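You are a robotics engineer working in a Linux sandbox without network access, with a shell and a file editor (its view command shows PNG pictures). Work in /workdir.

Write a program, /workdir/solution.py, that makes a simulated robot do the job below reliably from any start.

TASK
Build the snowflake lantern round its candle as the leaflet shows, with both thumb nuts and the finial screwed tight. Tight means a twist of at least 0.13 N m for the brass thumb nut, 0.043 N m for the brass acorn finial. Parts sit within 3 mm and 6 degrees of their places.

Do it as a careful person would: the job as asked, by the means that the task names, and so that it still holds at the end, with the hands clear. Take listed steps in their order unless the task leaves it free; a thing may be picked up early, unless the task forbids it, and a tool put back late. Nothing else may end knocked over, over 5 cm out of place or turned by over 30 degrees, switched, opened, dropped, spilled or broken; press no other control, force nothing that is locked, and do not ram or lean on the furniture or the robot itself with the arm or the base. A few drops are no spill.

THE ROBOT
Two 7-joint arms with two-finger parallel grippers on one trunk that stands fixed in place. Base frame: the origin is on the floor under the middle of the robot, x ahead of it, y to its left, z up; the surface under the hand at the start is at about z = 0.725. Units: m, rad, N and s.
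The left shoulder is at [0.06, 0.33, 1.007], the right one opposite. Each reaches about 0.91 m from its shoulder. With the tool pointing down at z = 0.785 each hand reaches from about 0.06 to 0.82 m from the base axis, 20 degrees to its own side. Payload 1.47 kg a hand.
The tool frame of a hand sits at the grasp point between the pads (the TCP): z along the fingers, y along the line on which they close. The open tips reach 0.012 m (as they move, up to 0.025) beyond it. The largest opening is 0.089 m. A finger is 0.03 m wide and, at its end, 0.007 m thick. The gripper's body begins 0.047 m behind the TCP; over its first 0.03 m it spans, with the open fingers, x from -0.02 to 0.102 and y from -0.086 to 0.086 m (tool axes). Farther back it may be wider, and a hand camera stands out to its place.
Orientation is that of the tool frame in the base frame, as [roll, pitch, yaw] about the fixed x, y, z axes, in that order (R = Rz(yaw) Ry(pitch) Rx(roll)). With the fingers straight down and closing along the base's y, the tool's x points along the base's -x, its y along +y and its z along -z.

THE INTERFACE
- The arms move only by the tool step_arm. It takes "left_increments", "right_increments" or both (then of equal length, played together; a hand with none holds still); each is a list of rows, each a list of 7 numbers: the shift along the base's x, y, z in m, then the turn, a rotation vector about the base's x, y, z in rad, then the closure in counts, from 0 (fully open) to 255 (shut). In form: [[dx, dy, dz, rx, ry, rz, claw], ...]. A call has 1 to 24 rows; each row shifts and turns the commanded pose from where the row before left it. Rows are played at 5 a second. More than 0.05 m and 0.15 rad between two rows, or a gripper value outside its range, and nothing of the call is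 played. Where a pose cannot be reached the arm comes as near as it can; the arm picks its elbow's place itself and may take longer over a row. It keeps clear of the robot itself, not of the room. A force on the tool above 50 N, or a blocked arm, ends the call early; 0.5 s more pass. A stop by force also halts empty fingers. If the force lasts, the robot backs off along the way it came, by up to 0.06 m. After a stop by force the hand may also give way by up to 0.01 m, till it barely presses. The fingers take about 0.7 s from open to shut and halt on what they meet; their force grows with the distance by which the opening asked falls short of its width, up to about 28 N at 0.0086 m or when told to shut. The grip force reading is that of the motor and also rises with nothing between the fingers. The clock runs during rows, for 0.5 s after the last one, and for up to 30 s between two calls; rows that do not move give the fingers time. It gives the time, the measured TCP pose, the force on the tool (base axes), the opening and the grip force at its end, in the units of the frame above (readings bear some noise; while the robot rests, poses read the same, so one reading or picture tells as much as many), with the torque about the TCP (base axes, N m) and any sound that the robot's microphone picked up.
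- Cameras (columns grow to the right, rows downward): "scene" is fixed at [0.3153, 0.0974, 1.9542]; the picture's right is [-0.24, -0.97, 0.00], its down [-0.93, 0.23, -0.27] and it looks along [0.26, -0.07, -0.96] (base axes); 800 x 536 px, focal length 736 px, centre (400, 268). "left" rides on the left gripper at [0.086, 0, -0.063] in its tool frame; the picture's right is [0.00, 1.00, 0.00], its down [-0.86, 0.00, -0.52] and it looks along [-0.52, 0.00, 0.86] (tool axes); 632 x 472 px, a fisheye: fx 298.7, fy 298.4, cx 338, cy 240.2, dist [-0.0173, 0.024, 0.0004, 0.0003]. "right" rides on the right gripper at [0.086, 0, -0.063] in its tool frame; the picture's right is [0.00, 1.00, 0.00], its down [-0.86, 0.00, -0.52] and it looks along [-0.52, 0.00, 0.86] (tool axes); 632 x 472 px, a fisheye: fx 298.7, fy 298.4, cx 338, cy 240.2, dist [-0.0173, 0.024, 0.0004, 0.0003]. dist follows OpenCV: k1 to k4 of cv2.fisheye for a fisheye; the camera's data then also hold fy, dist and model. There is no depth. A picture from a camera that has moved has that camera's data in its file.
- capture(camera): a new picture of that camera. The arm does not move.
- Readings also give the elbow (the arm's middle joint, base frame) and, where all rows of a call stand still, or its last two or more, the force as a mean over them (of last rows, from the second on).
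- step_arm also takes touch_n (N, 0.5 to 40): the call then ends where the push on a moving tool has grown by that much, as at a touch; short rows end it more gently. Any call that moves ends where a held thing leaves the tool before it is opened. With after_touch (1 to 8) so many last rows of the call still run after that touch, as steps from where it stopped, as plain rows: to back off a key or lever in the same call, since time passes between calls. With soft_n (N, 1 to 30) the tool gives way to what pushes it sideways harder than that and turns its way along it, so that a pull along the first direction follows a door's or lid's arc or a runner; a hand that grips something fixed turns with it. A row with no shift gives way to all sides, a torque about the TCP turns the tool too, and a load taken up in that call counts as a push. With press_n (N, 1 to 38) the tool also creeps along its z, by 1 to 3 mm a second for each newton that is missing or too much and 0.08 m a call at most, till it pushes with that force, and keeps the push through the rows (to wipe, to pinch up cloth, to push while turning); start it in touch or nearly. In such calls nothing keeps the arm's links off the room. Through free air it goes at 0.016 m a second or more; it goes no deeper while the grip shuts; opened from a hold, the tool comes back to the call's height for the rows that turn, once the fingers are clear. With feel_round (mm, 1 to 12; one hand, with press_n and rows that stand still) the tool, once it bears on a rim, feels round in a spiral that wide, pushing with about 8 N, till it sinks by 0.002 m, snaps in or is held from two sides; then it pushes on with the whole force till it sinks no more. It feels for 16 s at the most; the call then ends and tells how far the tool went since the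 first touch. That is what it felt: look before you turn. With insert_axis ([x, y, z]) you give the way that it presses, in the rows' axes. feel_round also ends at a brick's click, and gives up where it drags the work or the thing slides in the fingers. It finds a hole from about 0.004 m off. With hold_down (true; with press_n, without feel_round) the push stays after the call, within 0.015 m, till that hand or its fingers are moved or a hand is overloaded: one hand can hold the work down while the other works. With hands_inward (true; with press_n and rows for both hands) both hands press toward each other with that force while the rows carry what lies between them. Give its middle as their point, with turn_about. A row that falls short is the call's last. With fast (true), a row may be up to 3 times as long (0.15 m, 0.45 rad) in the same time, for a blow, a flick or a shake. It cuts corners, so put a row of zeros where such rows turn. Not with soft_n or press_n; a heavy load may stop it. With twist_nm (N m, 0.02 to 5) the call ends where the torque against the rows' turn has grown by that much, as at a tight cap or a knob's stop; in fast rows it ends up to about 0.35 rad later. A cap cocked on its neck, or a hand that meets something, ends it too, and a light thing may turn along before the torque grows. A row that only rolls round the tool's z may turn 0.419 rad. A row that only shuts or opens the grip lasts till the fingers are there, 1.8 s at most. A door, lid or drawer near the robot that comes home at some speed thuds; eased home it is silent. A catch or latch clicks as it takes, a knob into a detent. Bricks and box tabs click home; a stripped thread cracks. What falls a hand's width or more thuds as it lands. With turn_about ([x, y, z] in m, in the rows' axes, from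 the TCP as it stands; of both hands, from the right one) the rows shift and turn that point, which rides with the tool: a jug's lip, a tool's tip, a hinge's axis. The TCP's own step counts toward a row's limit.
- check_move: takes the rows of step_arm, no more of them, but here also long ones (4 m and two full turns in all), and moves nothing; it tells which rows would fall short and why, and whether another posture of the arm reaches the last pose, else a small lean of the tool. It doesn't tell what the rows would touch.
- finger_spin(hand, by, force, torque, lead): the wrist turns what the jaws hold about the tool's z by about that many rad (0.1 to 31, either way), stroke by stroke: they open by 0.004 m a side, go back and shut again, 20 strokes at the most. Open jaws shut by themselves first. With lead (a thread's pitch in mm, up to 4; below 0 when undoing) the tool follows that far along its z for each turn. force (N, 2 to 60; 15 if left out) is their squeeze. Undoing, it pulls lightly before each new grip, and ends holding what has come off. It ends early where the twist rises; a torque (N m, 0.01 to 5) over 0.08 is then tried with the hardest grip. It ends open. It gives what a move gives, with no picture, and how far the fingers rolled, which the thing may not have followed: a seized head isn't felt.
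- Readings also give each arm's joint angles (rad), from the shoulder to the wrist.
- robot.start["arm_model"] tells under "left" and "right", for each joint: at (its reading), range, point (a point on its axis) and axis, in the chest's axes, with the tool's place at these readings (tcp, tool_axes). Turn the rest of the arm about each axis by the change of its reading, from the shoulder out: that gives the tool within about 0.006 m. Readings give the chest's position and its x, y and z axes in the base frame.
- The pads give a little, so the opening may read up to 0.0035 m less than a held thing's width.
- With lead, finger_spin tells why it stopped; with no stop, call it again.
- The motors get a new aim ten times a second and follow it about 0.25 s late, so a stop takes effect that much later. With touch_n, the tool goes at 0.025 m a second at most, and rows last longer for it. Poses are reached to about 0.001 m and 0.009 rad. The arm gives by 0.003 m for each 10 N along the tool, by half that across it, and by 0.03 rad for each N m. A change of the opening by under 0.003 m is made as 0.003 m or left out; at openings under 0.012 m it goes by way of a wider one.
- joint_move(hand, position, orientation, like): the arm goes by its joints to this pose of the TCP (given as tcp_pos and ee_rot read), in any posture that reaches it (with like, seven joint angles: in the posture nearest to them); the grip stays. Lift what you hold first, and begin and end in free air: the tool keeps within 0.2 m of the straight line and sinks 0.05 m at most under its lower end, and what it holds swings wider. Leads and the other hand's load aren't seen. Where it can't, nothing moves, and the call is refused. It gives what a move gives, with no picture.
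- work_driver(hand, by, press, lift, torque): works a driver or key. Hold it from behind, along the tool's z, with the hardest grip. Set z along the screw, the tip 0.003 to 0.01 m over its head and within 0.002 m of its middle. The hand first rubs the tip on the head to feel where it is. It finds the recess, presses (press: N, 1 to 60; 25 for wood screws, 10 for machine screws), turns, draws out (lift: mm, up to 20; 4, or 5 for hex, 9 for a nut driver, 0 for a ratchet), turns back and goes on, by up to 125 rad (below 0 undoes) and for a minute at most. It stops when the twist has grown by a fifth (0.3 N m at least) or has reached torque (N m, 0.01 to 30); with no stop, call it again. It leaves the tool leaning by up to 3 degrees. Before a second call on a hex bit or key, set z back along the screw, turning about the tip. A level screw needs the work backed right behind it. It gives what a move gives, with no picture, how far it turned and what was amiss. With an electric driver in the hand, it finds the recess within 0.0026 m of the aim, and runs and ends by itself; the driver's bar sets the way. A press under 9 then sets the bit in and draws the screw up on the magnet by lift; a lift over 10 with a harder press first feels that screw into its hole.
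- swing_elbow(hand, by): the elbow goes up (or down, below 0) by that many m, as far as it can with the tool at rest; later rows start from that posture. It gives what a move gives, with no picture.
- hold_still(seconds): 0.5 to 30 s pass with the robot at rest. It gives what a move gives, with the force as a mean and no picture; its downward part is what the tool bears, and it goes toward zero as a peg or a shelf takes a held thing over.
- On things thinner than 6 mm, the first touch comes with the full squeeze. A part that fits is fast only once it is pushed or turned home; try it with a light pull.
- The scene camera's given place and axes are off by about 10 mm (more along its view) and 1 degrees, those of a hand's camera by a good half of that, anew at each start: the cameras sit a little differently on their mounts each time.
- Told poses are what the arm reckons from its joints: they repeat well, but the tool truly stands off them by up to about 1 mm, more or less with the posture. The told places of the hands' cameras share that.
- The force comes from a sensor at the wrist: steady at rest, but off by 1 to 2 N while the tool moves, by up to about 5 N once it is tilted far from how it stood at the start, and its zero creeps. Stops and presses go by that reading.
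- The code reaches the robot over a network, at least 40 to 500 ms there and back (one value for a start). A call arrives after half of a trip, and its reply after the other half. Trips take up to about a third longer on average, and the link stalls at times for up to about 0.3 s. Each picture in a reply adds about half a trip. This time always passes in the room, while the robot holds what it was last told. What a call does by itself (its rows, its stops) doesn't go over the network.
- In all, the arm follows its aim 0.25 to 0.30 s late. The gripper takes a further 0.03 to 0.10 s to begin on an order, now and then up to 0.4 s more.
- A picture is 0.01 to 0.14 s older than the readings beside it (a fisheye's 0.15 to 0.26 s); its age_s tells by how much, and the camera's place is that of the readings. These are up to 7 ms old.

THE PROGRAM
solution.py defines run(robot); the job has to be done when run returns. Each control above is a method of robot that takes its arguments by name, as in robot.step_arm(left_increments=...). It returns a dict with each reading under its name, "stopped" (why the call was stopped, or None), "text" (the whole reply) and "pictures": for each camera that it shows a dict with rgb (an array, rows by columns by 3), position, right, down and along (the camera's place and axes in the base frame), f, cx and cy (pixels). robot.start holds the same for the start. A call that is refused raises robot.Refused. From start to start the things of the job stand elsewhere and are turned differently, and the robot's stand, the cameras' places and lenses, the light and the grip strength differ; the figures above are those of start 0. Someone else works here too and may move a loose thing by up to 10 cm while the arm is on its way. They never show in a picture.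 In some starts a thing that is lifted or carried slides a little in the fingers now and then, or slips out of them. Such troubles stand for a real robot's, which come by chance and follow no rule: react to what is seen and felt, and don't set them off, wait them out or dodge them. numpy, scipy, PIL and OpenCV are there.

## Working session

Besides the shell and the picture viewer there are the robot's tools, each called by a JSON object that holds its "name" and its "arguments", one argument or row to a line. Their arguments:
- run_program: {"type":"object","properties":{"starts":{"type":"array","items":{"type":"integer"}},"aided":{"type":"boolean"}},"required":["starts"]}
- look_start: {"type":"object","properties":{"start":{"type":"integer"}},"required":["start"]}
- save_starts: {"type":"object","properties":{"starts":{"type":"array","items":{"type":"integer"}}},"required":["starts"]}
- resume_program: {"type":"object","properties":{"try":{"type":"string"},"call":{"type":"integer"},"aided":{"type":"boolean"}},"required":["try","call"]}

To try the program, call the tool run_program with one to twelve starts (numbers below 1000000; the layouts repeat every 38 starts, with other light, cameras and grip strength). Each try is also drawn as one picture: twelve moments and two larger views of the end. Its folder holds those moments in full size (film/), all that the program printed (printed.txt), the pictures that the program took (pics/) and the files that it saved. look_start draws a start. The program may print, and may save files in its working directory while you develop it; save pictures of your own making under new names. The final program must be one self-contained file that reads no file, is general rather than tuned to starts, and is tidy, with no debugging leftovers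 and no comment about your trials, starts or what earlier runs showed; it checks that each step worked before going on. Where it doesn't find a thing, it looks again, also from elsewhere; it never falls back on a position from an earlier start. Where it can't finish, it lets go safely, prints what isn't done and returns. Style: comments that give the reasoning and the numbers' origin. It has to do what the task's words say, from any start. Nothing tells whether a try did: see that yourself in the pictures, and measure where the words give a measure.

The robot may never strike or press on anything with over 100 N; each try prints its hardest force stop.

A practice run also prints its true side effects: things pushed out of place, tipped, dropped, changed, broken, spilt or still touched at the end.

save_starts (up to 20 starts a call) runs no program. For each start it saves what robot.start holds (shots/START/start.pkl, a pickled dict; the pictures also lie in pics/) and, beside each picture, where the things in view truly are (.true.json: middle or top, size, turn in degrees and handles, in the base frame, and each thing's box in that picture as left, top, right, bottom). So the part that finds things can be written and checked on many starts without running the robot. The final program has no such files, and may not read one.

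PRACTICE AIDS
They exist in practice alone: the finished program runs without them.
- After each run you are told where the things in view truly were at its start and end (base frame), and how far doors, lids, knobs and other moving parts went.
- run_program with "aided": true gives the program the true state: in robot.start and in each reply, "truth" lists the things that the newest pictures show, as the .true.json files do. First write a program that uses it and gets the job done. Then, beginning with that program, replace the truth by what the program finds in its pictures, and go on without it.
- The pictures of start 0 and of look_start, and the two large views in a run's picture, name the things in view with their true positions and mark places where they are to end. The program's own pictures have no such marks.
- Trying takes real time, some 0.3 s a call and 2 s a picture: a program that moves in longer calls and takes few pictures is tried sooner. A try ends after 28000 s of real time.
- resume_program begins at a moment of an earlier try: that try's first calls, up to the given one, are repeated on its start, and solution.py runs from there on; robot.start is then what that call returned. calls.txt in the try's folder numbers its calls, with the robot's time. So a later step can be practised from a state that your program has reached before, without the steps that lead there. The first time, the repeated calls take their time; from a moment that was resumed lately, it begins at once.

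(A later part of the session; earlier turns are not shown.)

```bash
cd /workdir; cat src/40_vision.py src/45_find.py
```

```text
# ---------------------------------------------------------------- vision

# The camera on its nominal mount, in the tool frame: it looks 31.1 degrees toward the fingers.
MOUNT = pose((0.086, 0, -0.063), rotation([0, -0.5429, 0]) @ rotation(np.pi / 2 * UP))

# How strongly a white-balanced colour is of a kind, as a share of its brightness, and the share that
# counts as the full colour. The table gives 0 in all of them, in light and in shade.
COLOURS = {
    'red': (lambda r, g, b: r - 2 * g + b, 0.14),
    'green': (lambda r, g, b: g - np.maximum(r, b - 4), 0.06),
    'wood': (lambda r, g, b: np.minimum(r, g) - b, 0.09),
    'brass': (lambda r, g, b: np.minimum(r, g) - b, 0.09),
    'cream': (lambda r, g, b: g - b, 0.033),
    'other': (lambda *rgb: np.maximum(np.ptp(rgb, axis=0) - 8, 90 - np.max(rgb, 0)), 0.05),   # anything but the table
}
HUES = dict(red=0, green=1, wood=2, brass=2, cream=2, glass=3)


def lookup(image, uv):
    """The nearest pixels; points outside the picture get those of its border."""
    u, v = (np.clip(np.round(uv[..., k]), 0, image.shape[1 - k] - 1).astype(int) for k in (0, 1))
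    return image[v, u]


class View:
    """A picture of a hand's camera, with the tool's pose and opening at that moment."""

    def __init__(self, picture, arm):
        self.lens, self.arm = {k: picture[k] for k in ('f', 'fy', 'cx', 'cy', 'dist')}, arm
        self.tool, self.opening = arm.at.copy(), round(arm.opening, 4)
        self.raw = np.asarray(picture['rgb'], np.uint8)
        self.maps = {}

    @property
    def camera(self):
        return self.tool @ self.arm.mount

    @property
    def rgb(self):
        return self.raw * self.arm.balance

    def pixels(self, q):
        """Where points given in the camera's frame fall in the picture (OpenCV's fisheye model)."""
        lens, r = self.lens, np.maximum(np.hypot(q[..., 0], q[..., 1]), 1e-12)
        angle = np.arctan2(r, q[..., 2])
        scale = angle * np.polyval([*lens['dist'][::-1], 1], angle ** 2) / r
        return np.stack([lens['cx'] + lens['f'] * scale * q[..., 0], lens['cy'] + lens['fy'] * scale * q[..., 1]], -1)

    def project(self, points):
        return self.pixels(apply(inv(self.camera), points))

    def silhouette(self, shape, T, within=np.inf):
        """The pixels of those of a shape's solids that come within a distance of the camera."""
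        mask, seen = np.zeros(self.raw.shape[:2], np.uint8), inv(self.camera) @ T
        for points in shape.hulls:
            q = apply(seen, points)
            uv = self.pixels(q[q[:, 2] > 0])
            if len(uv) > 2 and np.linalg.norm(q, axis=1).min() < within:
                cv2.fillConvexPoly(mask, cv2.convexHull(np.round(16 * uv).astype(np.int32)), 1, shift=4)
        return mask

    def clear(self, things=(), target=None, fingers=True):
        """Where the picture can be trusted: within the lens's circle of 330 px, above the gripper's body at its
        foot, and off the fingers and the given things. What lies behind a target and is of another colour
        does no harm."""
        mask = np.ones(self.raw.shape[:2], np.uint8)
        cv2.circle(mask, (int(self.lens['cx']), int(self.lens['cy'])), 330, 0, -1)
        mask[[0, -1]], mask[:, [0, -1]], mask[-46:] = 1, 1, 1
        if fingers:
            mask |= self.silhouette(hand_cover(self.opening), self.tool)
        for thing in things:
            within = np.inf
            if target and thing.kind is not LEAFLET and HUES[thing.kind.colour] != HUES[target.kind.colour]:
                within = np.linalg.norm(target.middle - self.camera[:3, 3])
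            mask |= self.silhouette(thing.kind.shape, thing.T, within)
        return cv2.dilate(mask, np.ones((7, 7), np.uint8)) == 0

    def map(self, kind):
        """The picture as linear light, or as the strength (0 to 1) of a colour."""
        if kind not in self.maps:
            rgb = self.rgb.astype(np.float32)
            if kind == 'light':
                self.maps[kind] = (rgb / 255) ** 2.2
                return self.maps[kind]
            rgb = cv2.GaussianBlur(rgb, (0, 0), .7)
            if kind == 'black':
                value = (110 - rgb.max(2)) / 60
            else:
                share, full = COLOURS[kind]
                value = share(*rgb.transpose(2, 0, 1)) / (rgb.sum(2) + 40) / full
                if kind == 'cream':   # wood and brass are far more yellow
                    value = np.minimum(value, 4 - value)
                if kind == 'brass':   # brass may mirror a lamp: a small patch, brighter than the table round it
                    green, pale = rgb[..., 1], (rgb.min(2) > 90).astype(np.float32)
                    table = cv2.blur(green * pale, (91, 91)) / (cv2.blur(pale, (91, 91)) + 1e-3) + 1
                    patch = cv2.morphologyEx(green, cv2.MORPH_TOPHAT, np.ones((61, 61), np.uint8))
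                    value = np.maximum(value, np.minimum((green / table - 1.13) / .08, (patch - 20) / 10))
                    value = cv2.morphologyEx(value, cv2.MORPH_CLOSE, np.ones((5, 5), np.uint8))
            self.maps[kind] = np.clip(value, 0, 1).astype(np.float32)
        return self.maps[kind]

    def sample(self, kind, uv):
        grid = uv.reshape(len(uv), -1, 2).astype(np.float32)
        values = cv2.remap(self.map(kind), grid, None, cv2.INTER_LINEAR, borderMode=cv2.BORDER_REPLICATE)
        return values.reshape(uv.shape[:-1] + values.shape[2:])

    def edges(self, shape, colour, T, reach, clear):
        """Look for the outline of a shape at T within reach pixels of where it should be.
        Gives the model's points, the pixels found, the normals there, and how many were looked for."""
        seen = inv(self.camera) @ T
        i, out = shape.outline(inv(seen)[:3, 3])
        points = shape.points[i]
        keep = lookup(clear, self.pixels(apply(seen, points)))
        i, out, points = i[keep], out[keep], points[keep]
        if not len(i):
            return points, np.zeros((0, 2)), np.zeros((0, 2)), 0
        uv = self.pixels(apply(seen, points))
        along = unit(self.pixels(apply(seen, points + 1e-4 * shape.along[i])) - uv)
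        normal = along[:, ::-1] * [-1, 1]
        normal *= np.sign((normal * (self.pixels(apply(seen, points + 1e-4 * out)) - uv)).sum(1))[:, None]

        def profile(kind, middle, steps):
            return self.sample(kind, middle[:, None, None] + steps[:, None, None] * normal[:, None, None]
                               + np.arange(-1, 2)[:, None] * along[:, None, None]).mean(2)

        # First the step in colour, the nearer the better ...
        steps = np.arange(-reach - 2.5, reach + 2.6, .5)
        strength = profile(colour, uv, steps)
        drop = strength[:, :-10] - strength[:, 10:]
        best = np.argmax(np.minimum(drop, .7) + strength[:, 3:-7] - strength[:, 7:-3]
                         - .2 * abs(steps[5:-5]) / reach, axis=1)
        found = drop[np.arange(len(i)), best] > .35
        uv = uv + steps[5:-5][best, None] * normal
        # ... then, since blur mixes light linearly, the place where half of each side's light is there.
        steps = np.arange(-2.5, 2.6, .5)
        for _ in range(2):
            light = profile('light', uv, steps)
            contrast = light[:, 0] - light[:, -1]
            share = ((light - light[:, -1:]) * contrast[:, None]).sum(2) / ((contrast ** 2).sum(1)[:, None] + 1e-9)
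            share = np.clip(share, 0, 1)
            uv = uv + (.25 * (share[:, 1:] + share[:, :-1]).sum(1) - 2.5)[:, None] * normal
        return points[found], uv[found], normal[found], len(i)


def settle(residuals, x, spread, scale):
    """Robust least squares. spread is how far each unknown may be off zero, scale the size of an outlier."""
    free = np.flatnonzero(spread)
    for _ in range(4):
        r = residuals(x)
        J = np.array([(residuals(x + 1e-5 * np.eye(len(x))[k]) - r) / 1e-5 for k in free]).T
        # Neighbouring edge points err alike, so each counts as 1 px although it scatters by 0.2 px.
        w = 1 / (1 + (r / scale) ** 2) ** 1.5
        x = x.copy()
        x[free] -= np.linalg.solve(J.T @ (w[:, None] * J) + np.diag(spread[free] ** -2.),
                                   J.T @ (w * r) + x[free] / spread[free] ** 2)
    return x


def fit(shape, colour, views, masks, T, spread, reaches=(10, 6, 3, 2), about=None):
    """Fit a shape's pose to its outline; spread says how far it may shift and turn in the frame about.
    Gives the pose and the share of the outline that was found."""
    about = T if about is None else about
    x, local = np.zeros(6), inv(about) @ T
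    cameras = [inv(view.camera) @ about for view in views]
    for reach in reaches:
        found = [view.edges(shape, colour, about @ nudge(x) @ local, reach, clear) for view, clear in zip(views, masks)]
        if sum(len(f[0]) for f in found) < 8:
            return T, 0.

        def residuals(x):
            moved = nudge(x) @ local
            return np.concatenate([((view.pixels(apply(camera @ moved, points)) - uv) * normal).sum(1)
                                   for view, camera, (points, uv, normal, _) in zip(views, cameras, found)])

        x = settle(residuals, x, np.array(spread, float), max(.6, reach / 2.5))
    return about @ nudge(x) @ local, (abs(residuals(x)) < 1.2).sum() / sum(f[3] for f in found)


def white_balance(views):
    """The gains that make the table grey; it fills most of the pictures' middle."""
    rgb = np.concatenate([view.raw[60:300:4, 150:520:4].reshape(-1, 3) for view in views]).astype(float)
    pale = rgb[(rgb.min(1) > 70) & (rgb.max(1) < 245) & (rgb.max(1) < 1.35 * rgb.min(1))]
    return np.median(pale.mean(1, keepdims=True) / pale, axis=0) if len(pale) else np.ones(3)


def calibrate(arm, views, frame=None, others=()):
    """Find how the camera sits on its mount (some 5 mm and 5 mrad off) from the outline of the fingers.
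    The lantern's frame, seen from several sides, pins the camera's tilt down; its pose is corrected too."""
    spread = np.array([6 * MM] * 3 + [.007] * 3 + [0.02, 0.02, 0, 0, 0, .1]) * np.repeat([1, frame is not None], 6)
    x = np.r_[(inv(MOUNT) @ arm.mount)[:3, 3], rotvec(inv(MOUNT) @ arm.mount), np.zeros(6)]
    for reach in (32, 20, 12, 6, 3, 2) if frame is None else (8, 5, 3, 2, 2):
        found = []
        for view in views:
            points, uv, normal, _ = view.edges(finger_tips(view.opening), 'black', view.tool, reach,
                                               view.clear(fingers=False))
            tip = points[:, 2] > finger_reach(view.opening) - 0.031   # farther back the links join the outline
            found.append((view, False, points[tip], uv[tip], normal[tip]))
            if frame:
                found.append((view, True, *view.edges(frame.kind.shape, 'red', frame.T @ nudge(x[6:]), reach,
                                                      view.clear(others, frame))[:3]))

        def residuals(x):
            seen = inv(MOUNT @ nudge(x[:6]))
            return np.concatenate([
                ((view.pixels(apply(seen @ inv(view.tool) @ frame.T @ nudge(x[6:]) if on_table else seen, points))
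                  - uv) * normal).sum(1) for view, on_table, points, uv, normal in found])

        x = settle(residuals, x, spread, max(.5, reach / 2.5))
        arm.mount = MOUNT @ nudge(x[:6])
    if frame:
        frame.put(frame.T @ nudge(x[6:]))
# ---------------------------------------------------------------- finding things

ON_TABLE = [0.03, 0.03, 0, 0, 0, .4]   # how far a fit may shift and turn a thing that stands on the table


def lying(kind):
    """A round thing on its side, with its middle over the origin and its top toward +x.
    The finial rests on its foot and its wider acorn, which lifts its axis by 4.7 degrees."""
    R = rotation([0, np.pi / 2 - np.radians(4.7) * (kind is FINIAL), 0])
    low = (kind.shape.points @ R.T)[:, 2].min()
    return pose((-kind.height / 2, 0, -low), R)


def sweep(kind, views, masks, area, yaw=0., rest=np.eye(4)):
    """Spots of an area (x0, x1, y0, y1) where the pictures agree that the thing's colour fills its core and is
    missing from its halo, the best first. What is printed on the leaflet lies at another spot in each picture."""
    step = np.clip(kind.radius / 6, 3 * MM, 6 * MM)
    spots = np.stack(np.meshgrid(np.arange(*area[:2], step), np.arange(*area[2:], step), [TABLE]), -1)[:, :, 0]
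    points = apply(upright(0, 0, 0, yaw) @ rest, np.r_[kind.core, kind.halo])
    core = np.arange(len(points)) < len(kind.core)
    total, weight = 0, .3   # a spot that hardly any picture shows scores low
    for view, clear in zip(views, masks):
        uv = view.project((spots[:, :, None] + points).astype(np.float32))
        seen = lookup(clear, uv)
        if kind is CANDLE:   # where its top is burnt out it has no colour
            seen[..., core] &= lookup(view.raw[..., 1], uv[:, :, core]) < 250
        colour = lookup(view.map(kind.colour), uv)
        colour[..., ~core] = np.maximum(colour[..., ~core], .7 * lookup(view.map('other'), uv[:, :, ~core]))
        colour *= seen
        inner, outer = (colour[..., k].sum(2) / np.maximum(1, seen[..., k].sum(2)) for k in (core, ~core))
        share = seen[..., core].mean(2) ** 2 * (seen[..., ~core].mean(2) > .3)
        share = share * np.minimum(1, 0.45 / np.linalg.norm(spots - view.camera[:3, 3], axis=2)) ** 3
        total, weight = total + share * (inner - outer), weight + share
    score = ndimage.gaussian_filter(total / weight, .7)
    peak = (score == ndimage.maximum_filter(score, 7)) & (score > .2)
    return sorted(zip(score[peak], spots[peak]), key=lambda found: -found[0])


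def likeness(kind, views, masks, T):
    """How much of the silhouette has the thing's colour, less how much of a band round it has."""
    inner, outer = [[0.]], [[0.]]
    for view, clear in zip(views, masks):
        shape, colour = view.silhouette(kind.shape, T), view.map(kind.colour)
        band = cv2.distanceTransform(1 - shape, cv2.DIST_L2, 3)
        inner.append(colour[clear & (band == 0)])
        outer.append(colour[clear & (band > 1) & (band < 2 + min(12, .2 * len(inner[-1]) ** .5))])
    return np.concatenate(inner).mean() - np.concatenate(outer).mean()


def fit_on_table(kind, views, masks, T, reaches=(10, 6, 3, 2)):
    """Fit a thing that keeps its height and its tilt."""
    foot = pose(apply(T, kind.height / 2 * UP) * [1, 1, 0])
    free = np.array(ON_TABLE) * [1, 1, 1, 1, 1, kind.turns > 0 or tilt_of(T) > 1]
    return fit(kind.shape, kind.colour, views, masks, T, free, reaches, about=foot)


def identify(kind, views, masks, spot, lies):
    """The best pose for a kind of thing near a spot, and its score. lies: whether it is expected on its side."""
    near = np.argsort([np.linalg.norm(view.camera[:3, 3] - spot) + 9 * ~lookup(clear, view.project(spot))
                       for view, clear in zip(views, masks)])[:3]
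    shown = [views[k] for k in near], [masks[k] for k in near]

    def best(yaws, rest=np.eye(4)):
        return sorted(yaws, key=lambda yaw: -likeness(kind, *shown, upright(*spot, yaw) @ rest))

    if kind.turns:
        seeds = [upright(*spot, yaw) for yaw in best(np.arange(0, 2 * np.pi / kind.turns, np.pi / 12))[:2]]
    else:
        axis = best(np.arange(12) * np.pi / 12, lying(kind))[0]
        seeds = [upright(*spot)] + [upright(*spot, axis + flip) @ lying(kind) for flip in (0, np.pi)]
    fits = [fit_on_table(kind, *shown, T) for T in seeds]
    return max((((share + likeness(kind, *shown, T)) / 2 - .12 * ((tilt_of(T) > 1) != lies), T) for T, share in fits),
               key=lambda found: found[0])


def find(kind, views, others, area, lies=False):
    """The pose of a kind of thing in an area, or None. True things score 0.5 to 0.9, false ones under 0.4."""
    masks, found = [view.clear(others) for view in views], [(0., None)]
    if kind is LEAFLET:   # it faces the robot
        found += [(score + .2, upright(*spot, yaw)) for yaw in np.radians(np.arange(-12, 13, 4))
                  for score, spot in sweep(kind, views, masks, area, yaw)[:1]]
    else:
        for _, spot in sweep(kind, views, masks, area)[:2 if kind.turns else 4]:
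            score, T = identify(kind, views, masks, spot, lies)
            rival = {NUT: FINIAL, FINIAL: NUT}.get(kind)
            if not rival or identify(rival, views, masks, spot, rival is FINIAL)[0] < score + .05:
                found.append((score, T))
    score, T = max(found, key=lambda pair: pair[0])
    return T if score > .45 else None


def turn_to_marks(kind, views, masks, T):
    """The frame's studs and the rim's holes lie on the diagonal from (-x, -y) to (x, y): turn T so."""
    marks = []
    for corner in np.array([(1, 1, 0), (-1, 1, 0), (-1, -1, 0), (1, -1, 0)]) * POST_AT:
        seen = [0.]
        for view, clear in zip(views, masks):
            if kind is RIM:   # a hole differs in brightness from what is round it
                uv = view.project(apply(T, corner + np.r_[ring(2, 12), ring(7.5, 12)]))
                light = np.log(view.sample('light', uv)[:, 0] + .01)
                mark = abs(light[:8] - np.median(light[8:])).mean()
            else:
                uv = view.project(apply(T, corner + np.r_[ring(1, 156, 4), ring(1, 164, 4)]))
                mark = view.sample('brass', uv).mean()
            seen += [mark] if lookup(clear, uv).all() else []
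        marks.append(np.sum(seen) / max(1, len(seen) - .5))
    return T if marks[0] + marks[2] >= marks[1] + marks[3] else T @ upright(0, 0, 0, np.pi / 2)


def nearest_turn(kind, T, old):
    """Of the poses that look like T, the one that is turned least from the old one."""
    if not kind.turns:
        return T
    turn = yaw_of(old) - yaw_of(T)
    return T @ upright(0, 0, 0, turn - wrap(turn, 2 * np.pi / kind.turns))
```

```bash
cd /workdir; cat src/70_watch.py src/80_job.py
```

```text
# ---------------------------------------------------------------- seeing what is where

TABLE_TOP = (0.2, 1.05, -0.65, 0.65)   # the area that is searched
MOVED = 0.15                           # someone may move a thing by 0.1 m
PARTS = (('frame', FRAME), ('leaflet', LEAFLET), ('rim', RIM), ('holder', HOLDER), ('roof', ROOF),
         ('candle', CANDLE), ('finial', FINIAL), ('nut', NUT), ('other nut', NUT))


def around(p):
    return p[0] - MOVED, p[0] + MOVED, p[1] - MOVED, p[1] + MOVED


class Watcher(Planner):
    def __init__(self, robot):
        super().__init__(robot)
        self.things = [Thing(name, kind, lying(kind) if kind is FINIAL else np.eye(4)) for name, kind in PARTS]
        self.frame, self.holder = (next(t for t in self.things if t.kind is kind) for kind in (FRAME, HOLDER))
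        self.things += [Thing('pane', PANE, pose((0, y, SLOT_FLOOR)), self.holder) for y in SLOTS]

    def hiders(self, thing):
        """The things that may hide a thing. Its own panes don't: they are clear."""
        return [other for other in self.others(thing) if not (other.base is thing and other.kind in (PANE, RIM))]

    def loose(self):
        """What stands or lies on the table by itself."""
        return [thing for thing in self.things
                if not thing.base and thing.kind is not PANE and all(thing is not arm.held for arm in self.arms)]

    def visit(self, arm, stations):
        """Pictures from those of the (pose, opening) stations that the arm can get to."""
        self.use(arm)
        views = []
        for T, opening in stations:
            with suppress(Setback):
                arm.open(opening)
                self.travel(arm, self.raised(arm, T, T[2, 3]))
                views.append(arm.look())
        return views

    def overview(self, again):
        """Three pictures by each empty hand from over the leaflet's height. They overlap, so that whatever one hides
        another shows; each time again the viewpoints are others."""
        views = []
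        for arm in sorted(self.arms, key=lambda arm: abs(arm.at[1, 3])):   # the one that is in the way begins
            side, (x, y, turn) = np.sign(arm.kin.shoulder[1]), [(0, 0, 0), (-.1, .12, .7), (.05, -.08, -.5)][again]
            own = [] if arm.held else self.visit(arm, [
                (tool((px + x, side * (py + y), 1.08), side * (yaw + turn)), opening)
                for px, py, yaw, opening in ((.5, .42, -1.57, .089), (.54, .1, -1.57, .06), (.54, .02, 1.57, .089))])
            if own and arm.mount is MOUNT:
                arm.balance = white_balance(own)
                calibrate(arm, own)
            views += own
        return views

    def enter(self, thing, views, area):
        """Find a thing in some pictures and note its pose. True if it was found."""
        others = self.hiders(thing)
        T = find(thing.kind, views, others, area, thing.lies)
        if T is None:
            return False
        if thing.kind is not LEAFLET:
            T = nearest_turn(thing.kind, T, thing.T)
        if thing.kind is RIM or thing.kind is FRAME and not self.built(PANE):
            T = turn_to_marks(thing.kind, views, [view.clear(others, thing) for view in views], T)
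        thing.put(T)
        thing.lost = False
        return True

    def survey(self):
        """Find all loose things afresh, the big ones first so that they are not taken for small ones."""
        views, wanted = [], self.loose()
        for again in range(3):
            views += self.overview(again)
            for thing in wanted:   # so that none of the brass parts hides another from a place that it has left
                thing.lost |= thing.kind.colour == 'brass'
            wanted = [thing for thing in wanted if not self.enter(thing, views, TABLE_TOP)]
            for thing in wanted:
                thing.lost = True
            if not wanted:
                return

    def learn_cameras(self):
        """Each hand looks at the frame from four sides, with its fingers at four openings."""
        for arm in sorted(self.arms, key=lambda arm: abs(arm.at[1, 3])):
            poses = [self.facing(arm, self.frame.T[:3, 3] * [1, 1, 0] + 0.99 * UP, turn) for turn in (.6, 2.2, 3.9, 5.5)]
            views = self.visit(arm, [(shifted(T, -0.03 * T[:3, 0]), opening)
                                     for T, opening in zip(poses, (.02, .089, .05, .089))])
            seen = [(view, self.frame.middle) for view in views if self.track(view, self.frame)]
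            views = [view for view, middle in seen if np.linalg.norm(middle - self.frame.middle) < 8 * MM]
            if views:
                calibrate(arm, views, self.frame, self.hiders(self.frame))

    def track(self, view, thing):
        """Bring the pose of a thing on the table up to date from a picture. True if the picture shows it."""
        kind, masks = thing.kind, [view.clear(self.hiders(thing), thing)]
        if kind.turns:
            T, share = fit_on_table(kind, [view], masks, thing.T, (14, 8, 4, 2, 2))
            score = (share + likeness(kind, [view], masks, T)) / 2
        else:
            score, T = identify(kind, [view], masks, thing.middle * [1, 1, 0] + TABLE * UP, thing.lies)
        if score < .5:
            return self.enter(thing, [view], around(thing.middle))
        thing.put(turn_to_marks(kind, [view], masks, T) if kind is RIM else T)
        return True

    def notice(self, view, *but):
        """Look for the things that are in plain view no longer where they were, so as not to run into them."""
        for thing in self.loose():
            if thing not in but and thing.kind is not LEAFLET and not thing.lost:
                clear = view.clear(self.hiders(thing), thing)
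                shape = view.silhouette(thing.kind.shape, thing.T) > 0
                if (np.count_nonzero(clear & shape) > max(60, .7 * np.count_nonzero(shape))
                        and lookup(clear, view.project(thing.middle))
                        and likeness(thing.kind, [view], [clear], thing.T) < .15):
                    self.enter(thing, [view], around(thing.middle))

    def see(self, arm, thing, view=None):
        """Look at a thing on the table. Gives how far it is from where it was thought to be."""
        view, before = view or arm.look(), apply(thing.T, thing.kind.skin)
        if not self.track(view, thing):
            thing.lost = True
            raise Setback(f'the {thing.name} is not where it was')
        self.notice(view, thing)
        return np.linalg.norm(apply(thing.T, thing.kind.skin) - before, axis=1).max()

    def see_in_hand(self, arm, view):
        """The pads keep a thing centred and square, but it may swing between them and slide down."""
        thing = arm.held
        if thing.kind is PANE:   # edge on, it is all but invisible
            return
        masks, fits = [view.clear(self.hiders(thing), thing)], []
        for slide in (0, 6 * MM, 12 * MM):
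            T = shifted(thing.T, -slide * UP)
            about = arm.at @ pose(apply(inv(arm.at) @ T, thing.kind.held_at * UP) * [1, 0, 1])
            T, share = fit(thing.kind.shape, thing.kind.colour, [view], masks, T,
                           [2 * MM, .5 * MM, 6 * MM, .01, .03, .01], (16, 10, 5, 3, 2), about)
            fits.append((share - 2 * slide, T))
        share, T = max(fits, key=lambda found: found[0])
        if share > .4:
            arm.hold(thing, T)
# ---------------------------------------------------------------- the job

# Twists to screw to: 1.5 and 2.5 times what counts as tight, since the wrist's reading scatters by 0.02 N m;
# and what is enough where the pads slip before that.
TWIST = {NUT: (0.2, 0.16), FINIAL: (0.11, 0.085)}
# Where a part that misses its seat comes to rest, over that seat, and by how much it may miss, in mm.
LEDGE = {CANDLE: (7, 1.5), PANE: (150, 1), RIM: (24, 1.2), ROOF: (8.1, 1.4)}
SEATED = 2.5 * MM   # a part that stands less high than this over its seat is in it
PATIENCE = 7        # setbacks with one part before the job is given up


class Job(Watcher):
    prepared = False

    def take(self, arm, thing, grip):
        """Take a thing by a planned grip. False if a look shows that the plan no longer fits."""
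        target, hold = thing.base or thing, inv(thing.T) @ grip   # a pane is found by its holder
        out, failed = way_out(thing, grip), thing.failed_grips
        thing.failed_grips = failed + [grip]   # so it stays if a setback ends this call
        self.use(arm)
        arm.open(opening_for(thing.kind))
        self.travel(arm, self.raised(arm, shifted(grip, out), grip[2, 3] + out[2] + 0.03))
        for near in (False, True):
            if near:
                arm.move(shifted(thing.T @ hold, out), 20 * MM)
            if self.see(arm, target) > 0.015:
                thing.failed_grips = failed
                return False
        grip = thing.T @ hold
        arm.settle(shifted(grip, out))
        if not arm.move(grip, 5 * MM, touch_n=4) and np.linalg.norm((arm.at - grip)[:3, 3]) > 2.5 * MM:
            target.lost = True
            raise Setback(f'the fingers met something on their way to the {thing.name}')
        arm.close()
        if abs(arm.opening - thing.kind.width) > min(4 * MM, thing.kind.width / 2):
            target.lost = True
            raise Setback(f'the fingers did not close on the {thing.name} as they should')
        arm.hold(thing, arm.at @ gripped(thing, arm.at))
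        thing.failed_grips = []
        if thing.kind is not FRAME:
            arm.shift(out if thing.kind is PANE else 0.01 * UP + out / 2, 10 * MM)
        return True

    def let_go(self, arm, out):
        arm.open(arm.opening + 0.014)
        arm.shift(out, 20 * MM)

    def put_down(self, arm, put):
        """Set the held thing on the table, with the tool as in put."""
        thing, out = arm.held, -HOVER * put[:3, 2]
        self.travel(arm, shifted(put, out))
        view = arm.look()
        self.see_in_hand(arm, view)
        self.notice(view)
        T = put @ arm.grasp
        if self.gap(apply(T, thing.kind.skin), [thing]).min() < 0.01:
            raise Setback(f'the spot for the {thing.name} is no longer free')
        over = apply(T, thing.kind.shape.points)[:, 2].min() - TABLE
        if arm.move(shifted(put, (7 * MM - over) * UP), 5 * MM, touch_n=4):
            arm.lower(0.016)
        if not arm.stopped or apply(thing.T, thing.kind.shape.points)[:, 2].min() > TABLE + 0.012:
            raise Setback(f'the {thing.name} did not come to rest on the table')
        spot, axis = thing.middle * [1, 1, 0] + TABLE * UP, thing.T[:3, 2]
        arm.open(arm.opening + 0.014)
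        thing.put(upright(*spot, np.arctan2(axis[1], axis[0])) @ lying(thing.kind) if thing.lies
                  else upright(*spot, yaw_of(thing.T)))
        arm.shift(out, 20 * MM)

    def drag_frame(self):
        """Where the job can't be done as things stand, draw the frame nearer by one of its posts."""
        for _ in range(8):
            way = None if self.rehearse() else self.plan_drag()
            if not way:
                return
            arm, grip, shift, blockers, swept = way
            if blockers:
                arm, grip, put = self.relay(blockers[0], lambda: True, avoid=swept)
                if self.take(arm, blockers[0], grip):
                    self.put_down(arm, put)
            elif self.take(arm, self.frame, grip):
                arm.shift(2 * MM * UP)   # this takes most of its weight off the table
                if not arm.shift(shift, 5 * MM, touch_n=12):
                    raise Setback('the frame caught on something')
                arm.lower(5 * MM)
                self.let_go(arm, 0.08 * UP)
                self.frame.put(upright(*self.frame.T[:2, 3], TABLE, yaw_of(self.frame.T)))

    def fetch(self, thing):
        """Gives the arm that holds a thing so that it can go to its seat."""
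        for _ in range(8):
            arm, grip, put = self.plan(thing)
            if self.take(arm, thing, grip):
                if put is None:
                    return arm
                self.put_down(arm, put)
        raise Setback(f'the {thing.name} could not be taken')

    def bring(self, arm):
        """Carry the held part over a seat, till a look shows the lantern where it was thought to be. Gives the seat."""
        thing = arm.held
        self.use(arm)
        for _ in range(4):
            ways = self.seatings(arm, thing, arm.grasp)
            if not ways:
                break
            _, T, seat = ways[0]
            T = shifted(T, self.headroom(thing.kind, seat) * UP)
            if thing.kind is RIM:   # it would hide the frame, so that is looked at from a step aside
                self.travel(arm, self.raised(arm, shifted(T, 0.13 * unit((T @ arm.grasp - T)[:3, 3] * [1, 1, 0])), 0.98))
            else:
                self.travel(arm, T)
            view = arm.look()
            self.see_in_hand(arm, view)
            if self.see(arm, self.frame, view) < 8 * MM:
                if thing.kind is RIM:
                    self.travel(arm, T)
                    self.see_in_hand(arm, arm.look())
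                return seat
        raise Setback(f'the {thing.name} could not be brought over its seat')

    def hover(self, arm, place, height):
        """Hold the part's foot exactly over a pose. False if it meets something on the way."""
        T = max(tool_poses(arm.held.kind, place, arm.grasp), key=lambda T: np.trace(T[:3, :3] @ arm.at[:3, :3].T))
        if not arm.held.kind.turns and tilt_of(T) < .035:   # less tilt than 2 degrees is not seen for sure
            T = tool(T[:3, 3], yaw_and_lean(T)[0])
            T = shifted(T, (place - T @ arm.grasp)[:3, 3])
        T = shifted(T, height * UP)
        if np.linalg.norm((T - arm.at)[:3, 3]) > 3 * MM and not arm.move(T, 5 * MM, touch_n=4):
            return False
        arm.settle(T, arm.grasp[:3, 3])
        return True

    def feel_top(self, arm, thing, place):
        """Let go of a part and touch it with shut fingers. Gives how much higher its top is than it should be."""
        def excess():
            tips = apply(arm.at, [(x, 0, finger_reach(0.)) for x in (-0.014, 0.014)])
            return tips[:, 2].min() - place[2, 3] - thing.kind.height

        self.let_go(arm, (0.02 - excess()) * UP)
        arm.close()
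        arm.lower(excess() + 4 * MM)
        found = excess()
        arm.shift(0.015 * UP, 10 * MM)
        return found

    def set_in(self, arm, place, ledge, step):
        """Lower the candle, a pane, the rim or the roof into its place. Only a part that has found its recess, grooves,
        studs or window gets down to the seat's height; one that lands higher is tried a little to the side."""
        thing, clear = arm.held, ledge + 5 * MM
        offsets = [r * step * heading(2 * np.pi * k / n) for r, n in ((0, 2), (1, 6), (2, 10)) for k in range(n)]
        if thing.kind is PANE:   # the grooves are wide; it is the pane's length that only just fits
            offsets = [np.array([k * sign * step, 0, 0]) for k in range(7) for sign in (1, -1)][1:]
        for offset in offsets:
            if self.hover(arm, place @ pose(offset), clear):
                # Slowly past the ledge (for a pane the studs' tops, then the posts'), faster on, slowly at the end.
                if not arm.lower(clear - ledge + (29 if thing.kind is PANE else 4) * MM):
                    way = (thing.T - place)[2, 3] - 4 * MM
                    if way < 4 * MM or not arm.lower(way, 4 * MM, 8):
                        arm.lower(9 * MM)
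            height = (thing.T - place)[2, 3]
            if abs(height) < SEATED:
                return
            if thing.kind is PANE and height < min(0.025, ledge / 2):   # it may be down, having slid in the fingers
                hold = inv(shifted(place, height * UP)) @ arm.at
                height = self.feel_top(arm, thing, place)
                if height < SEATED:
                    return
                arm.open(opening_for(PANE))
                arm.move(shifted(place, height * UP) @ hold, 5 * MM, touch_n=4)
                arm.close()
                arm.hold(thing, shifted(place, height * UP))
            clear = max(clear, height + 4 * MM)
            arm.shift((clear - height) * UP, 5 * MM)
            self.see_in_hand(arm, arm.look())
        raise Setback(f'the {thing.name} does not go into its seat')

    def set_on_stud(self, arm, seat):
        """A nut or the finial has found its stud when it has dropped to the start of the thread."""
        def height():
            return (arm.held.T - self.frame.T @ seat)[2, 3]

        for _ in range(4):
            if self.hover(arm, self.frame.T @ seat, 15 * MM) and arm.lower(15 * MM):   # the studs stand 11 or 12 mm
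                if height() > THREAD + SEATED:
                    arm.rest(5, press_n=5, feel_round=3)
                if abs(height() - THREAD) < SEATED:
                    return
            arm.shift((24 * MM - height()) * UP, 5 * MM)
            view = arm.look()
            self.see_in_hand(arm, view)
            self.see(arm, self.frame, view)
        raise Setback(f'the {arm.held.name} does not find its stud')

    def screw(self, arm, thing, place):
        """Turn a part down its thread of six turns (38 rad) at 1 mm each, till the twist has risen."""
        axis, yaw = apply(thing.T, 4 * MM * UP), yaw_and_lean(arm.at)[0]
        arm.open(thing.kind.width + 8 * MM)   # a new grip, since the wrist has to turn about the stud itself
        thing.put(place, self.frame)
        # The finger tips go down the part to 3.5 mm over its foot.
        height = place[2, 3] + THREAD + 3.5 * MM + finger_reach(thing.kind.width)
        arm.settle(tool([*axis[:2], height], yaw))
        rolled = 0
        for _ in range(8):
            slipping = rolled > 43
            went, tight = arm.spin(by=8 if slipping else min(31, 45 - rolled), torque=TWIST[thing.kind][slipping],
                                   lead=.1 if slipping else 1.)
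            rolled += went
            if tight and rolled > 33:
                return
            if tight and went < 1.5:   # it is fast sooner than it should be
                if self.feel_top(arm, thing, place) < SEATED:
                    return
                break
            arm.move(tool([*arm.at[:2, 3], height - min(rolled / (2 * np.pi) * MM, THREAD)], yaw_and_lean(arm.at)[0]))
        raise Failure(f'the {thing.name} is on its stud, but does not screw down tight')

    def build_in(self, thing):
        arm = next((arm for arm in self.arms if arm.held is thing), None) or self.fetch(thing)
        seat = self.bring(arm)
        if thing.kind in TWIST:
            self.set_on_stud(arm, seat)
            self.screw(arm, thing, self.frame.T @ seat)
        else:
            self.set_in(arm, self.frame.T @ seat, *np.array(LEDGE[thing.kind]) * MM)
        if arm.held:
            arm.open(arm.opening + 0.014)
        thing.put(self.frame.T @ seat, self.frame)
        if thing.kind is RIM:
            self.frame.kind = CAGE
        arm.shift((0.1 if thing.kind is CANDLE else 0.05) * UP, 20 * MM)

    def put_back(self, arm):
        """Empty the hand: a pane goes into a free slot of the holder, anything else to a free spot."""
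        thing, kind = arm.held, arm.held.kind
        if kind is PANE:
            slots = [self.holder.T @ pose((0, y, SLOT_FLOOR)) for y in SLOTS
                     if all(abs(pane.local[1, 3] - y) > 0.01 for pane in self.things if pane.base is self.holder)]
            ledge = HOLDER.height - SLOT_FLOOR
            for _, T, slot in by_effort((self.effort(arm, T, 2 * ledge * UP, kind.width, [thing]), T, slot)
                                        for slot in slots for T in tool_poses(kind, slot, arm.grasp)):
                self.travel(arm, shifted(T, 2 * ledge * UP))
                self.set_in(arm, slot, ledge, 1 * MM)
                self.let_go(arm, HOVER * UP)
                return thing.put(slot, self.holder)
        else:
            rest = upright(0, 0, TABLE) @ (lying(kind) if thing.lies else np.eye(4))
            for spot in self.free_spots(thing):
                for put in self.puttings(arm, thing, arm.grasp, rest, spot):
                    return self.put_down(arm, put)
        raise Setback(f'there is no place to put the {thing.name} down')

    def recover(self, for_good=False):
        """After a setback: draw the hands back, and put down what they hold so that it can be taken anew.
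        A pane is kept, since its slot is harder to hit than its seat."""
        for arm in self.arms:
            if arm.held is self.frame:
                arm.lower(5 * MM)
                arm.held, self.frame.lost = None, True
            if not arm.held and arm.claw == 255:
                arm.open(arm.opening + 0.014)
            self.back_away(arm)
            if arm.held and (for_good or arm.held.kind is not PANE):
                self.use(arm)
                self.put_back(arm)

    def work(self):
        if any(thing.lost for thing in self.loose()):
            self.survey()
        if self.frame.lost:
            raise Setback('the frame has not been found')
        if not self.prepared:
            self.drag_frame()
            self.learn_cameras()
            self.prepared = True
        while thing := self.arms[0].held or self.arms[1].held or self.next_part():
            self.build_in(thing)

    def run(self):
        troubles, setbacks = (Setback, self.arms[0].robot.Refused), Counter()
        while setbacks[len(self.built())] < PATIENCE:
            try:
                self.recover()
                self.work()
                break
            except troubles as trouble:
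                print('Setback:', trouble)
                setbacks[len(self.built())] += 1
            except Failure as trouble:
                print('Not done:', trouble)
                break
        for _ in range(3):
            with suppress(*troubles):
                self.recover(for_good=True)
                for arm in self.arms:
                    self.park(arm)
                break
        left = [thing.name for kind in ORDER for thing in self.things if thing.kind is kind and thing not in self.built()]
        print('Not built in: ' + ', '.join(left) if left else 'All parts are in.')


def run(robot):
    Job(robot).run()
```

```bash
cd /workdir; cat dev/trace.py dev/off.py dev/sum.py dev/lg.sh dev/t11.py dev/build.py; ls runs | tail -30
```

```text
# ======== DEV TRACE
import pickle, traceback, time, builtins
LOG=open('log.txt','w',buffering=1); NOW=[0.,0]; DEPTH=[0]; TRUTH=[None]; NLOOK=[0]
def log(*a): builtins.print(f'{NOW[0]:6.1f} c{NOW[1]:<4d}'+' '*DEPTH[0],*a,file=LOG)
def print(*a): log('PRINT',*a)
def fmt(x):
    if isinstance(x,Thing): return x.name
    if isinstance(x,Arm): return x.side
    if isinstance(x,np.ndarray):
        if x.shape==(4,4): return '<%.4f %.4f %.4f y%.1f t%.1f>'%(*x[:3,3],np.degrees(yaw_of(x)),np.degrees(tilt_of(x)))
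        return str(np.round(x,4)) if x.size<8 else 'arr'
    if isinstance(x,(float,np.floating)): return '%.4f'%x
    if isinstance(x,(tuple,list)): return '('+','.join(map(fmt,x))+')' if len(x)<7 else f'[{len(x)}]'
    if isinstance(x,(View,Kind)): return '_'
    return str(x)[:60]
def traced(cls,name,after=None,before=True):
    f=getattr(cls,name)
    def g(self,*a,**k):
        if before: log(name,*map(fmt,a),*[f'{x}={fmt(v)}' for x,v in k.items()])
        DEPTH[0]+=1; t=time.process_time()
        try: r=f(self,*a,**k)
        finally: DEPTH[0]-=1
        t=time.process_time()-t
        if after: log('=',name,fmt(r),after(self,*a,**k),'cpu %.0f'%t if t>3 else '')
        return r
    setattr(cls,name,g)
def true_of(thing):
    if not TRUTH[0]: return ''
    key={'other nut':'nut','frame':'lantern','holder':'holder'}.get(thing.name,thing.name)
    best=None
    for t in TRUTH[0]:
        p=t.get('centre')
        if p is None: continue
        d=np.linalg.norm((np.array(p)-thing.middle)[:2])
        if thing.name.split()[-1] in t['name'] and (best is None or d<best[0]): best=(d,t,p)
    if best is None: return 'notruth'
    d,t,p=best
    return ' ttilt %s '%t.get('tilt')+'err '+str(np.round((thing.middle-p)*1e3,1).tolist())+' yaw %.1f'%(np.degrees(wrap(yaw_of(thing.T)-np.radians(t.get('yaw',0)),np.pi/2)))
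def _look(self):
    r=self.robot.capture(camera=self.side); pic=r['pictures'][self.side]; TRUTH[0]=r.get('truth')
    s=dict(tag=str(NOW[1]),h=self.side,pic={k:(cv2.imencode('.png',v)[1] if k=='rgb' else v) for k,v in pic.items()},at=self.at.copy(),op=self.opening,joints=self.joints.copy(),truth=r.get('truth'),mount=self.mount.copy(),balance=self.balance.copy(),
           things=[(t.name,t.T.copy(),t.base and t.base.name,t.lost,t is self.held) for t in JOB[0].things])
    with open('shots.pkl','ab') as f: pickle.dump(s,f)
    log('look',NLOOK[0],self.side,fmt(self.at)); NLOOK[0]+=1
    return View(pic,self)
Arm.look=_look
JOB=[None]
class Spy:
    def __init__(s,r): s.r=r; s.start=r.start; s.Refused=r.Refused
    def __getattr__(s,n):
        f=getattr(s.r,n)
        def g(**k):
            NOW[1]+=1
            r=f(**k)
            if 'time_s' in r: NOW[0]=r['time_s']
            if n=='finger_spin': log('SPIN',k,{x:v for x,v in r.items() if not x.startswith(('left','right','chest','text','pic','truth'))},r[k['hand']+'_tcp_pos'],r[k['hand']+'_wrist_torque'])
            elif n=='check_move':
                if any('fall short' in x for x in r): log('CHECK',r['text'][:300].replace('\n',' | '))
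            elif n=='step_arm' and (r['stopped'] or 'feel_round' in k or 'sound' in str(r.keys())):
                h='left' if 'left_increments' in k else 'right'
                log('STOP',str(r['stopped'])[8:70],r[h+'_tcp_pos'],r[h+'_ft_force'],r[h+'_wrist_torque'],{x:v for x,v in r.items() if not x.startswith(('left','right','chest','text','pic','truth','stopped','time'))})
            elif n=='joint_move': log('JUMP',k['like'],'->',r[k['hand']+'_joint angles'],r['stopped'],r[k['hand']+'_tcp_pos'],k['position'])
            elif n not in('step_arm','capture'): log(n,k)
            return r
        return g
for n in 'survey learn_cameras drag_frame build_in put_down let_go set_in set_on_stud screw park recover put_back give_up'.split():
    if hasattr(Job,n): traced(Job,n)
traced(Job,'take',lambda s,arm,t,g:'op %.4f'%arm.opening)
traced(Job,'feel_top',lambda *a:'')
traced(Job,'bring',lambda s,arm:'')
traced(Job,'hover',lambda s,arm,*a:fmt(arm.at),False)
traced(Job,'see',lambda s,arm,t,*a:t.name+' '+fmt(t.T)+true_of(t),False)
traced(Job,'enter',lambda s,t,*a:t.name+' '+fmt(t.T)+true_of(t),False)
traced(Job,'see_in_hand',lambda s,arm,v:'grasp '+str(np.round(arm.grasp[:3,3]*1e3,1).tolist())+' tilt %.1f '%np.degrees(tilt_of(arm.held.T))+true_of(arm.held),False)
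traced(Arm,'lower',lambda a,*x,**k:fmt(x)+fmt(a.at)+str(a.force)+(' foot %.4f'%a.held.T[2,3] if a.held else ''),False)
_run=run
_init=Job.__init__
def init(self,robot): JOB[0]=self; _init(self,robot)
Job.__init__=init
def run(robot):
    try: _run(Spy(robot)); log('END')
    except Exception: log(traceback.format_exc()); builtins.print('CRASH',traceback.format_exc()[-300:])
import glob,pickle,sys,time
for f in sorted(glob.glob('/workdir/src/*.py')): exec(compile(open(f).read(),f,'exec'))
exec(open('/workdir/dev/vis.py').read().split('\n',1)[1])
KINDS=dict(PARTS); KINDS['pane']=PANE
class NoRobot:
    class Refused(Exception): pass
    def __init__(s,n): s.start=pickle.load(open(f'/workdir/shots/{n%38}/start.pkl','rb'))
    def check_move(s,**k): return {}
def state(run,k,V=None):
    """a Job as it was at look k"""
    V=V or load3(run); s=V[k].s; J=Job(NoRobot(int(run.split('start')[1]))); J.things=[]; J.named=lambda n:next((t for t in J.things if t.name==n),None)
    for n,T,b,lost,held in s['things']:
        t=Thing(n,KINDS[n],T); t.lost=lost; t._b=b; J.things.append(t)
        if held: J._held=t
    for t in J.things:
        if t._b: t.put(t.T,J.named(t._b))
    J.frame=J.named('frame'); J.holder=J.named('holder')
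    if J.named('rim') and J.named('rim').base: J.frame.kind=CAGE
    a=J.arms[s['h']=='right']; a.at=s['at']; a.opening=s['op']; a.mount=s['mount']; a.balance=s['balance']; a.joints=s.get('joints',a.kin.posture(a.at))
    if hasattr(J,'_held'): a.hold(J._held,J._held.T)
    V[k].arm=a
    return J,a,V
import sys,glob,re
for d in sorted(glob.glob(f'/workdir/runs/{sys.argv[1]}_start*'),key=lambda d:int(d.split('start')[1])):
    L=open(d+'/log.txt').read().split('\n'); out=[]; cur=''; hov=0
    for l in L:
        c=l[7:12].strip(); m=re.search(r'build_in (.*)',l)
        if m: cur=m[1]; hov=0
        if '= hover' in l:
            hov+=1
            if hov==2: out.append(f'{c} retry-{cur}')
        if 'PRINT' in l and 'All parts' not in l: out.append(c+' '+l.split('PRINT')[1].replace('Setback: ','').replace('the ','').strip()[:60])
        if '= feel_top' in l: out.append(c+' top '+l.split()[4])
        if 'JUMP' in l: out.append('J')
        if 'CHECK' in l: out.append('K')
        if 'take False' in l: out.append(c+' replan-'+cur)
        if 'Traceback' in l: out.append('CRASH '+' '.join(L[-5:])[-200:])
        if re.search(r'take \w+ frame',l): out.append('drag')
    print(d.split('/')[-1],'OK' if any('All parts' in l for l in L) else 'FAIL',L[-2][:6],'; '.join(out)[:700])
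#!/bin/bash
# lg.sh RUNGLOB [tail lines]
for d in /workdir/runs/$1*; do echo "== $d"; grep -v -E 'swing_elbow|  park |^  File|^    +[~^]|r=f\(self' $d/log.txt | cut -c1-230 | tail -n ${2:-40}; done
import pickle,json,sys,time,glob
for f in sorted(glob.glob('/workdir/src/[1-6]*.py')): exec(open(f).read())
class R: pass
KINDS=dict(frame=FRAME,rim=RIM,holder=HOLDER,roof=ROOF,candle=CANDLE,finial=FINIAL,nut=NUT,leaflet=LEAFLET,pane=PANE)
def world(s):
    T={}
    for c in ('scene','left','right'):
        for t in json.load(open(f'/workdir/shots/{s}/pics/000_{c}.true.json'))['things']: T[(t['name'],tuple(t['centre']))]=t
    out=[]
    for (n,c),t in sorted(T.items()):
        n=n.split()[-1]; k=KINDS[n]; yaw=np.radians(t['yaw'])
        if n in('holder','leaflet'): continue
        P=upright(c[0],c[1],TABLE+(SLOT_FLOOR if n=='pane' else 0),yaw)
        if n=='finial': P=upright(c[0],c[1],TABLE,yaw+np.pi)@lying(k)
        out.append(Thing(n,k,P))
    P=[t for t in out if t.name=='pane']; assert len(P)==4,s
    c=np.mean([t.T[:3,3] for t in P],0); H=Thing('holder',HOLDER,upright(c[0],c[1],TABLE,yaw_of(P[0].T))); out.append(H)
    for p in P: p.put(p.T,H)
    L=[t for (n,c),t in T.items() if 'leaflet' in n]; F=[t for t in out if t.name=='frame'][0]
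    if L: out.append(Thing('leaflet',LEAFLET,upright(*L[0]['centre'][:2],TABLE,np.radians(L[0]['yaw']+90))))
    else:
        for x in np.arange(.86,1.2,.01):
            l=Thing('leaflet',LEAFLET,upright(x,F.T[1,3],TABLE))
            if min(l.distance(apply(t.T,t.kind.skin)).min() for t in out)>.02: break
        out.append(l)
    return out
if __name__=='__main__':
  for s in range(int(sys.argv[1]),38,int(sys.argv[2])):
    r=R(); r.start=pickle.load(open(f'shots/{s}/start.pkl','rb')); J=Planner(r); J.things=world(s); t0=time.time()
    g=lambda n:[t for t in J.things if t.name==n]; F=J.frame=g('frame')[0]; line=f'{s}:'
    try:
        if not J.rehearse():
            w=J.plan_drag()
            if w:
                arm,T,shift,bl,swept=w; line+=f' drag{arm.side[0]}{(shift[:2]*100).round()}'
                for b in bl:
                    w=J.relay(b,lambda:True,False,swept); b.put(w[2]@inv(w[1])@b.T); line+=f' -{b.name}'
                F.put(shifted(F.T,shift))
            else: line+=' NODRAG'
        last=None
        while th:=J.next_part():
            if th is not last: line+=' '+th.name[:3]
            last=th; arm,T,put=J.plan(th); line+=arm.side[0].upper()+('%d'%np.degrees(tilt_of(T)) if tilt_of(T)>.01 else '')+('r' if abs(T[2,1])>.01 else '')
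            if put is None: th.put(F.T@J.seatings(arm,th,gripped(th,T))[0][2],F)
            else: th.put(put@inv(T)@th.T); line+='>'
    except Setback as e: line+=' FAIL '+str(e)
    print(line,'%.0fs'%(time.time()-t0),flush=True)
import glob,sys
# build.py [extra files...] : concatenates src/*.py and the extras into solution.py
s=''.join(open(f).read().rstrip('\n')+'\n\n\n' for f in sorted(glob.glob('/workdir/src/*.py')))
s+=''.join(open(f).read() for f in sys.argv[1:])
open('/workdir/solution.py','w').write(s.rstrip('\n')+'\n')
023_start27
023_start3
023_start5
023_start9
024_start27
025_start0
025_start1
025_start10
025_start11
025_start2
025_start3
025_start4
025_start5
025_start6
025_start7
025_start8
025_start9
026_start3
027_start1
027_start12
027_start13
027_start14
027_start15
027_start16
027_start17
027_start18
027_start19
027_start20
027_start3
027_start8
```

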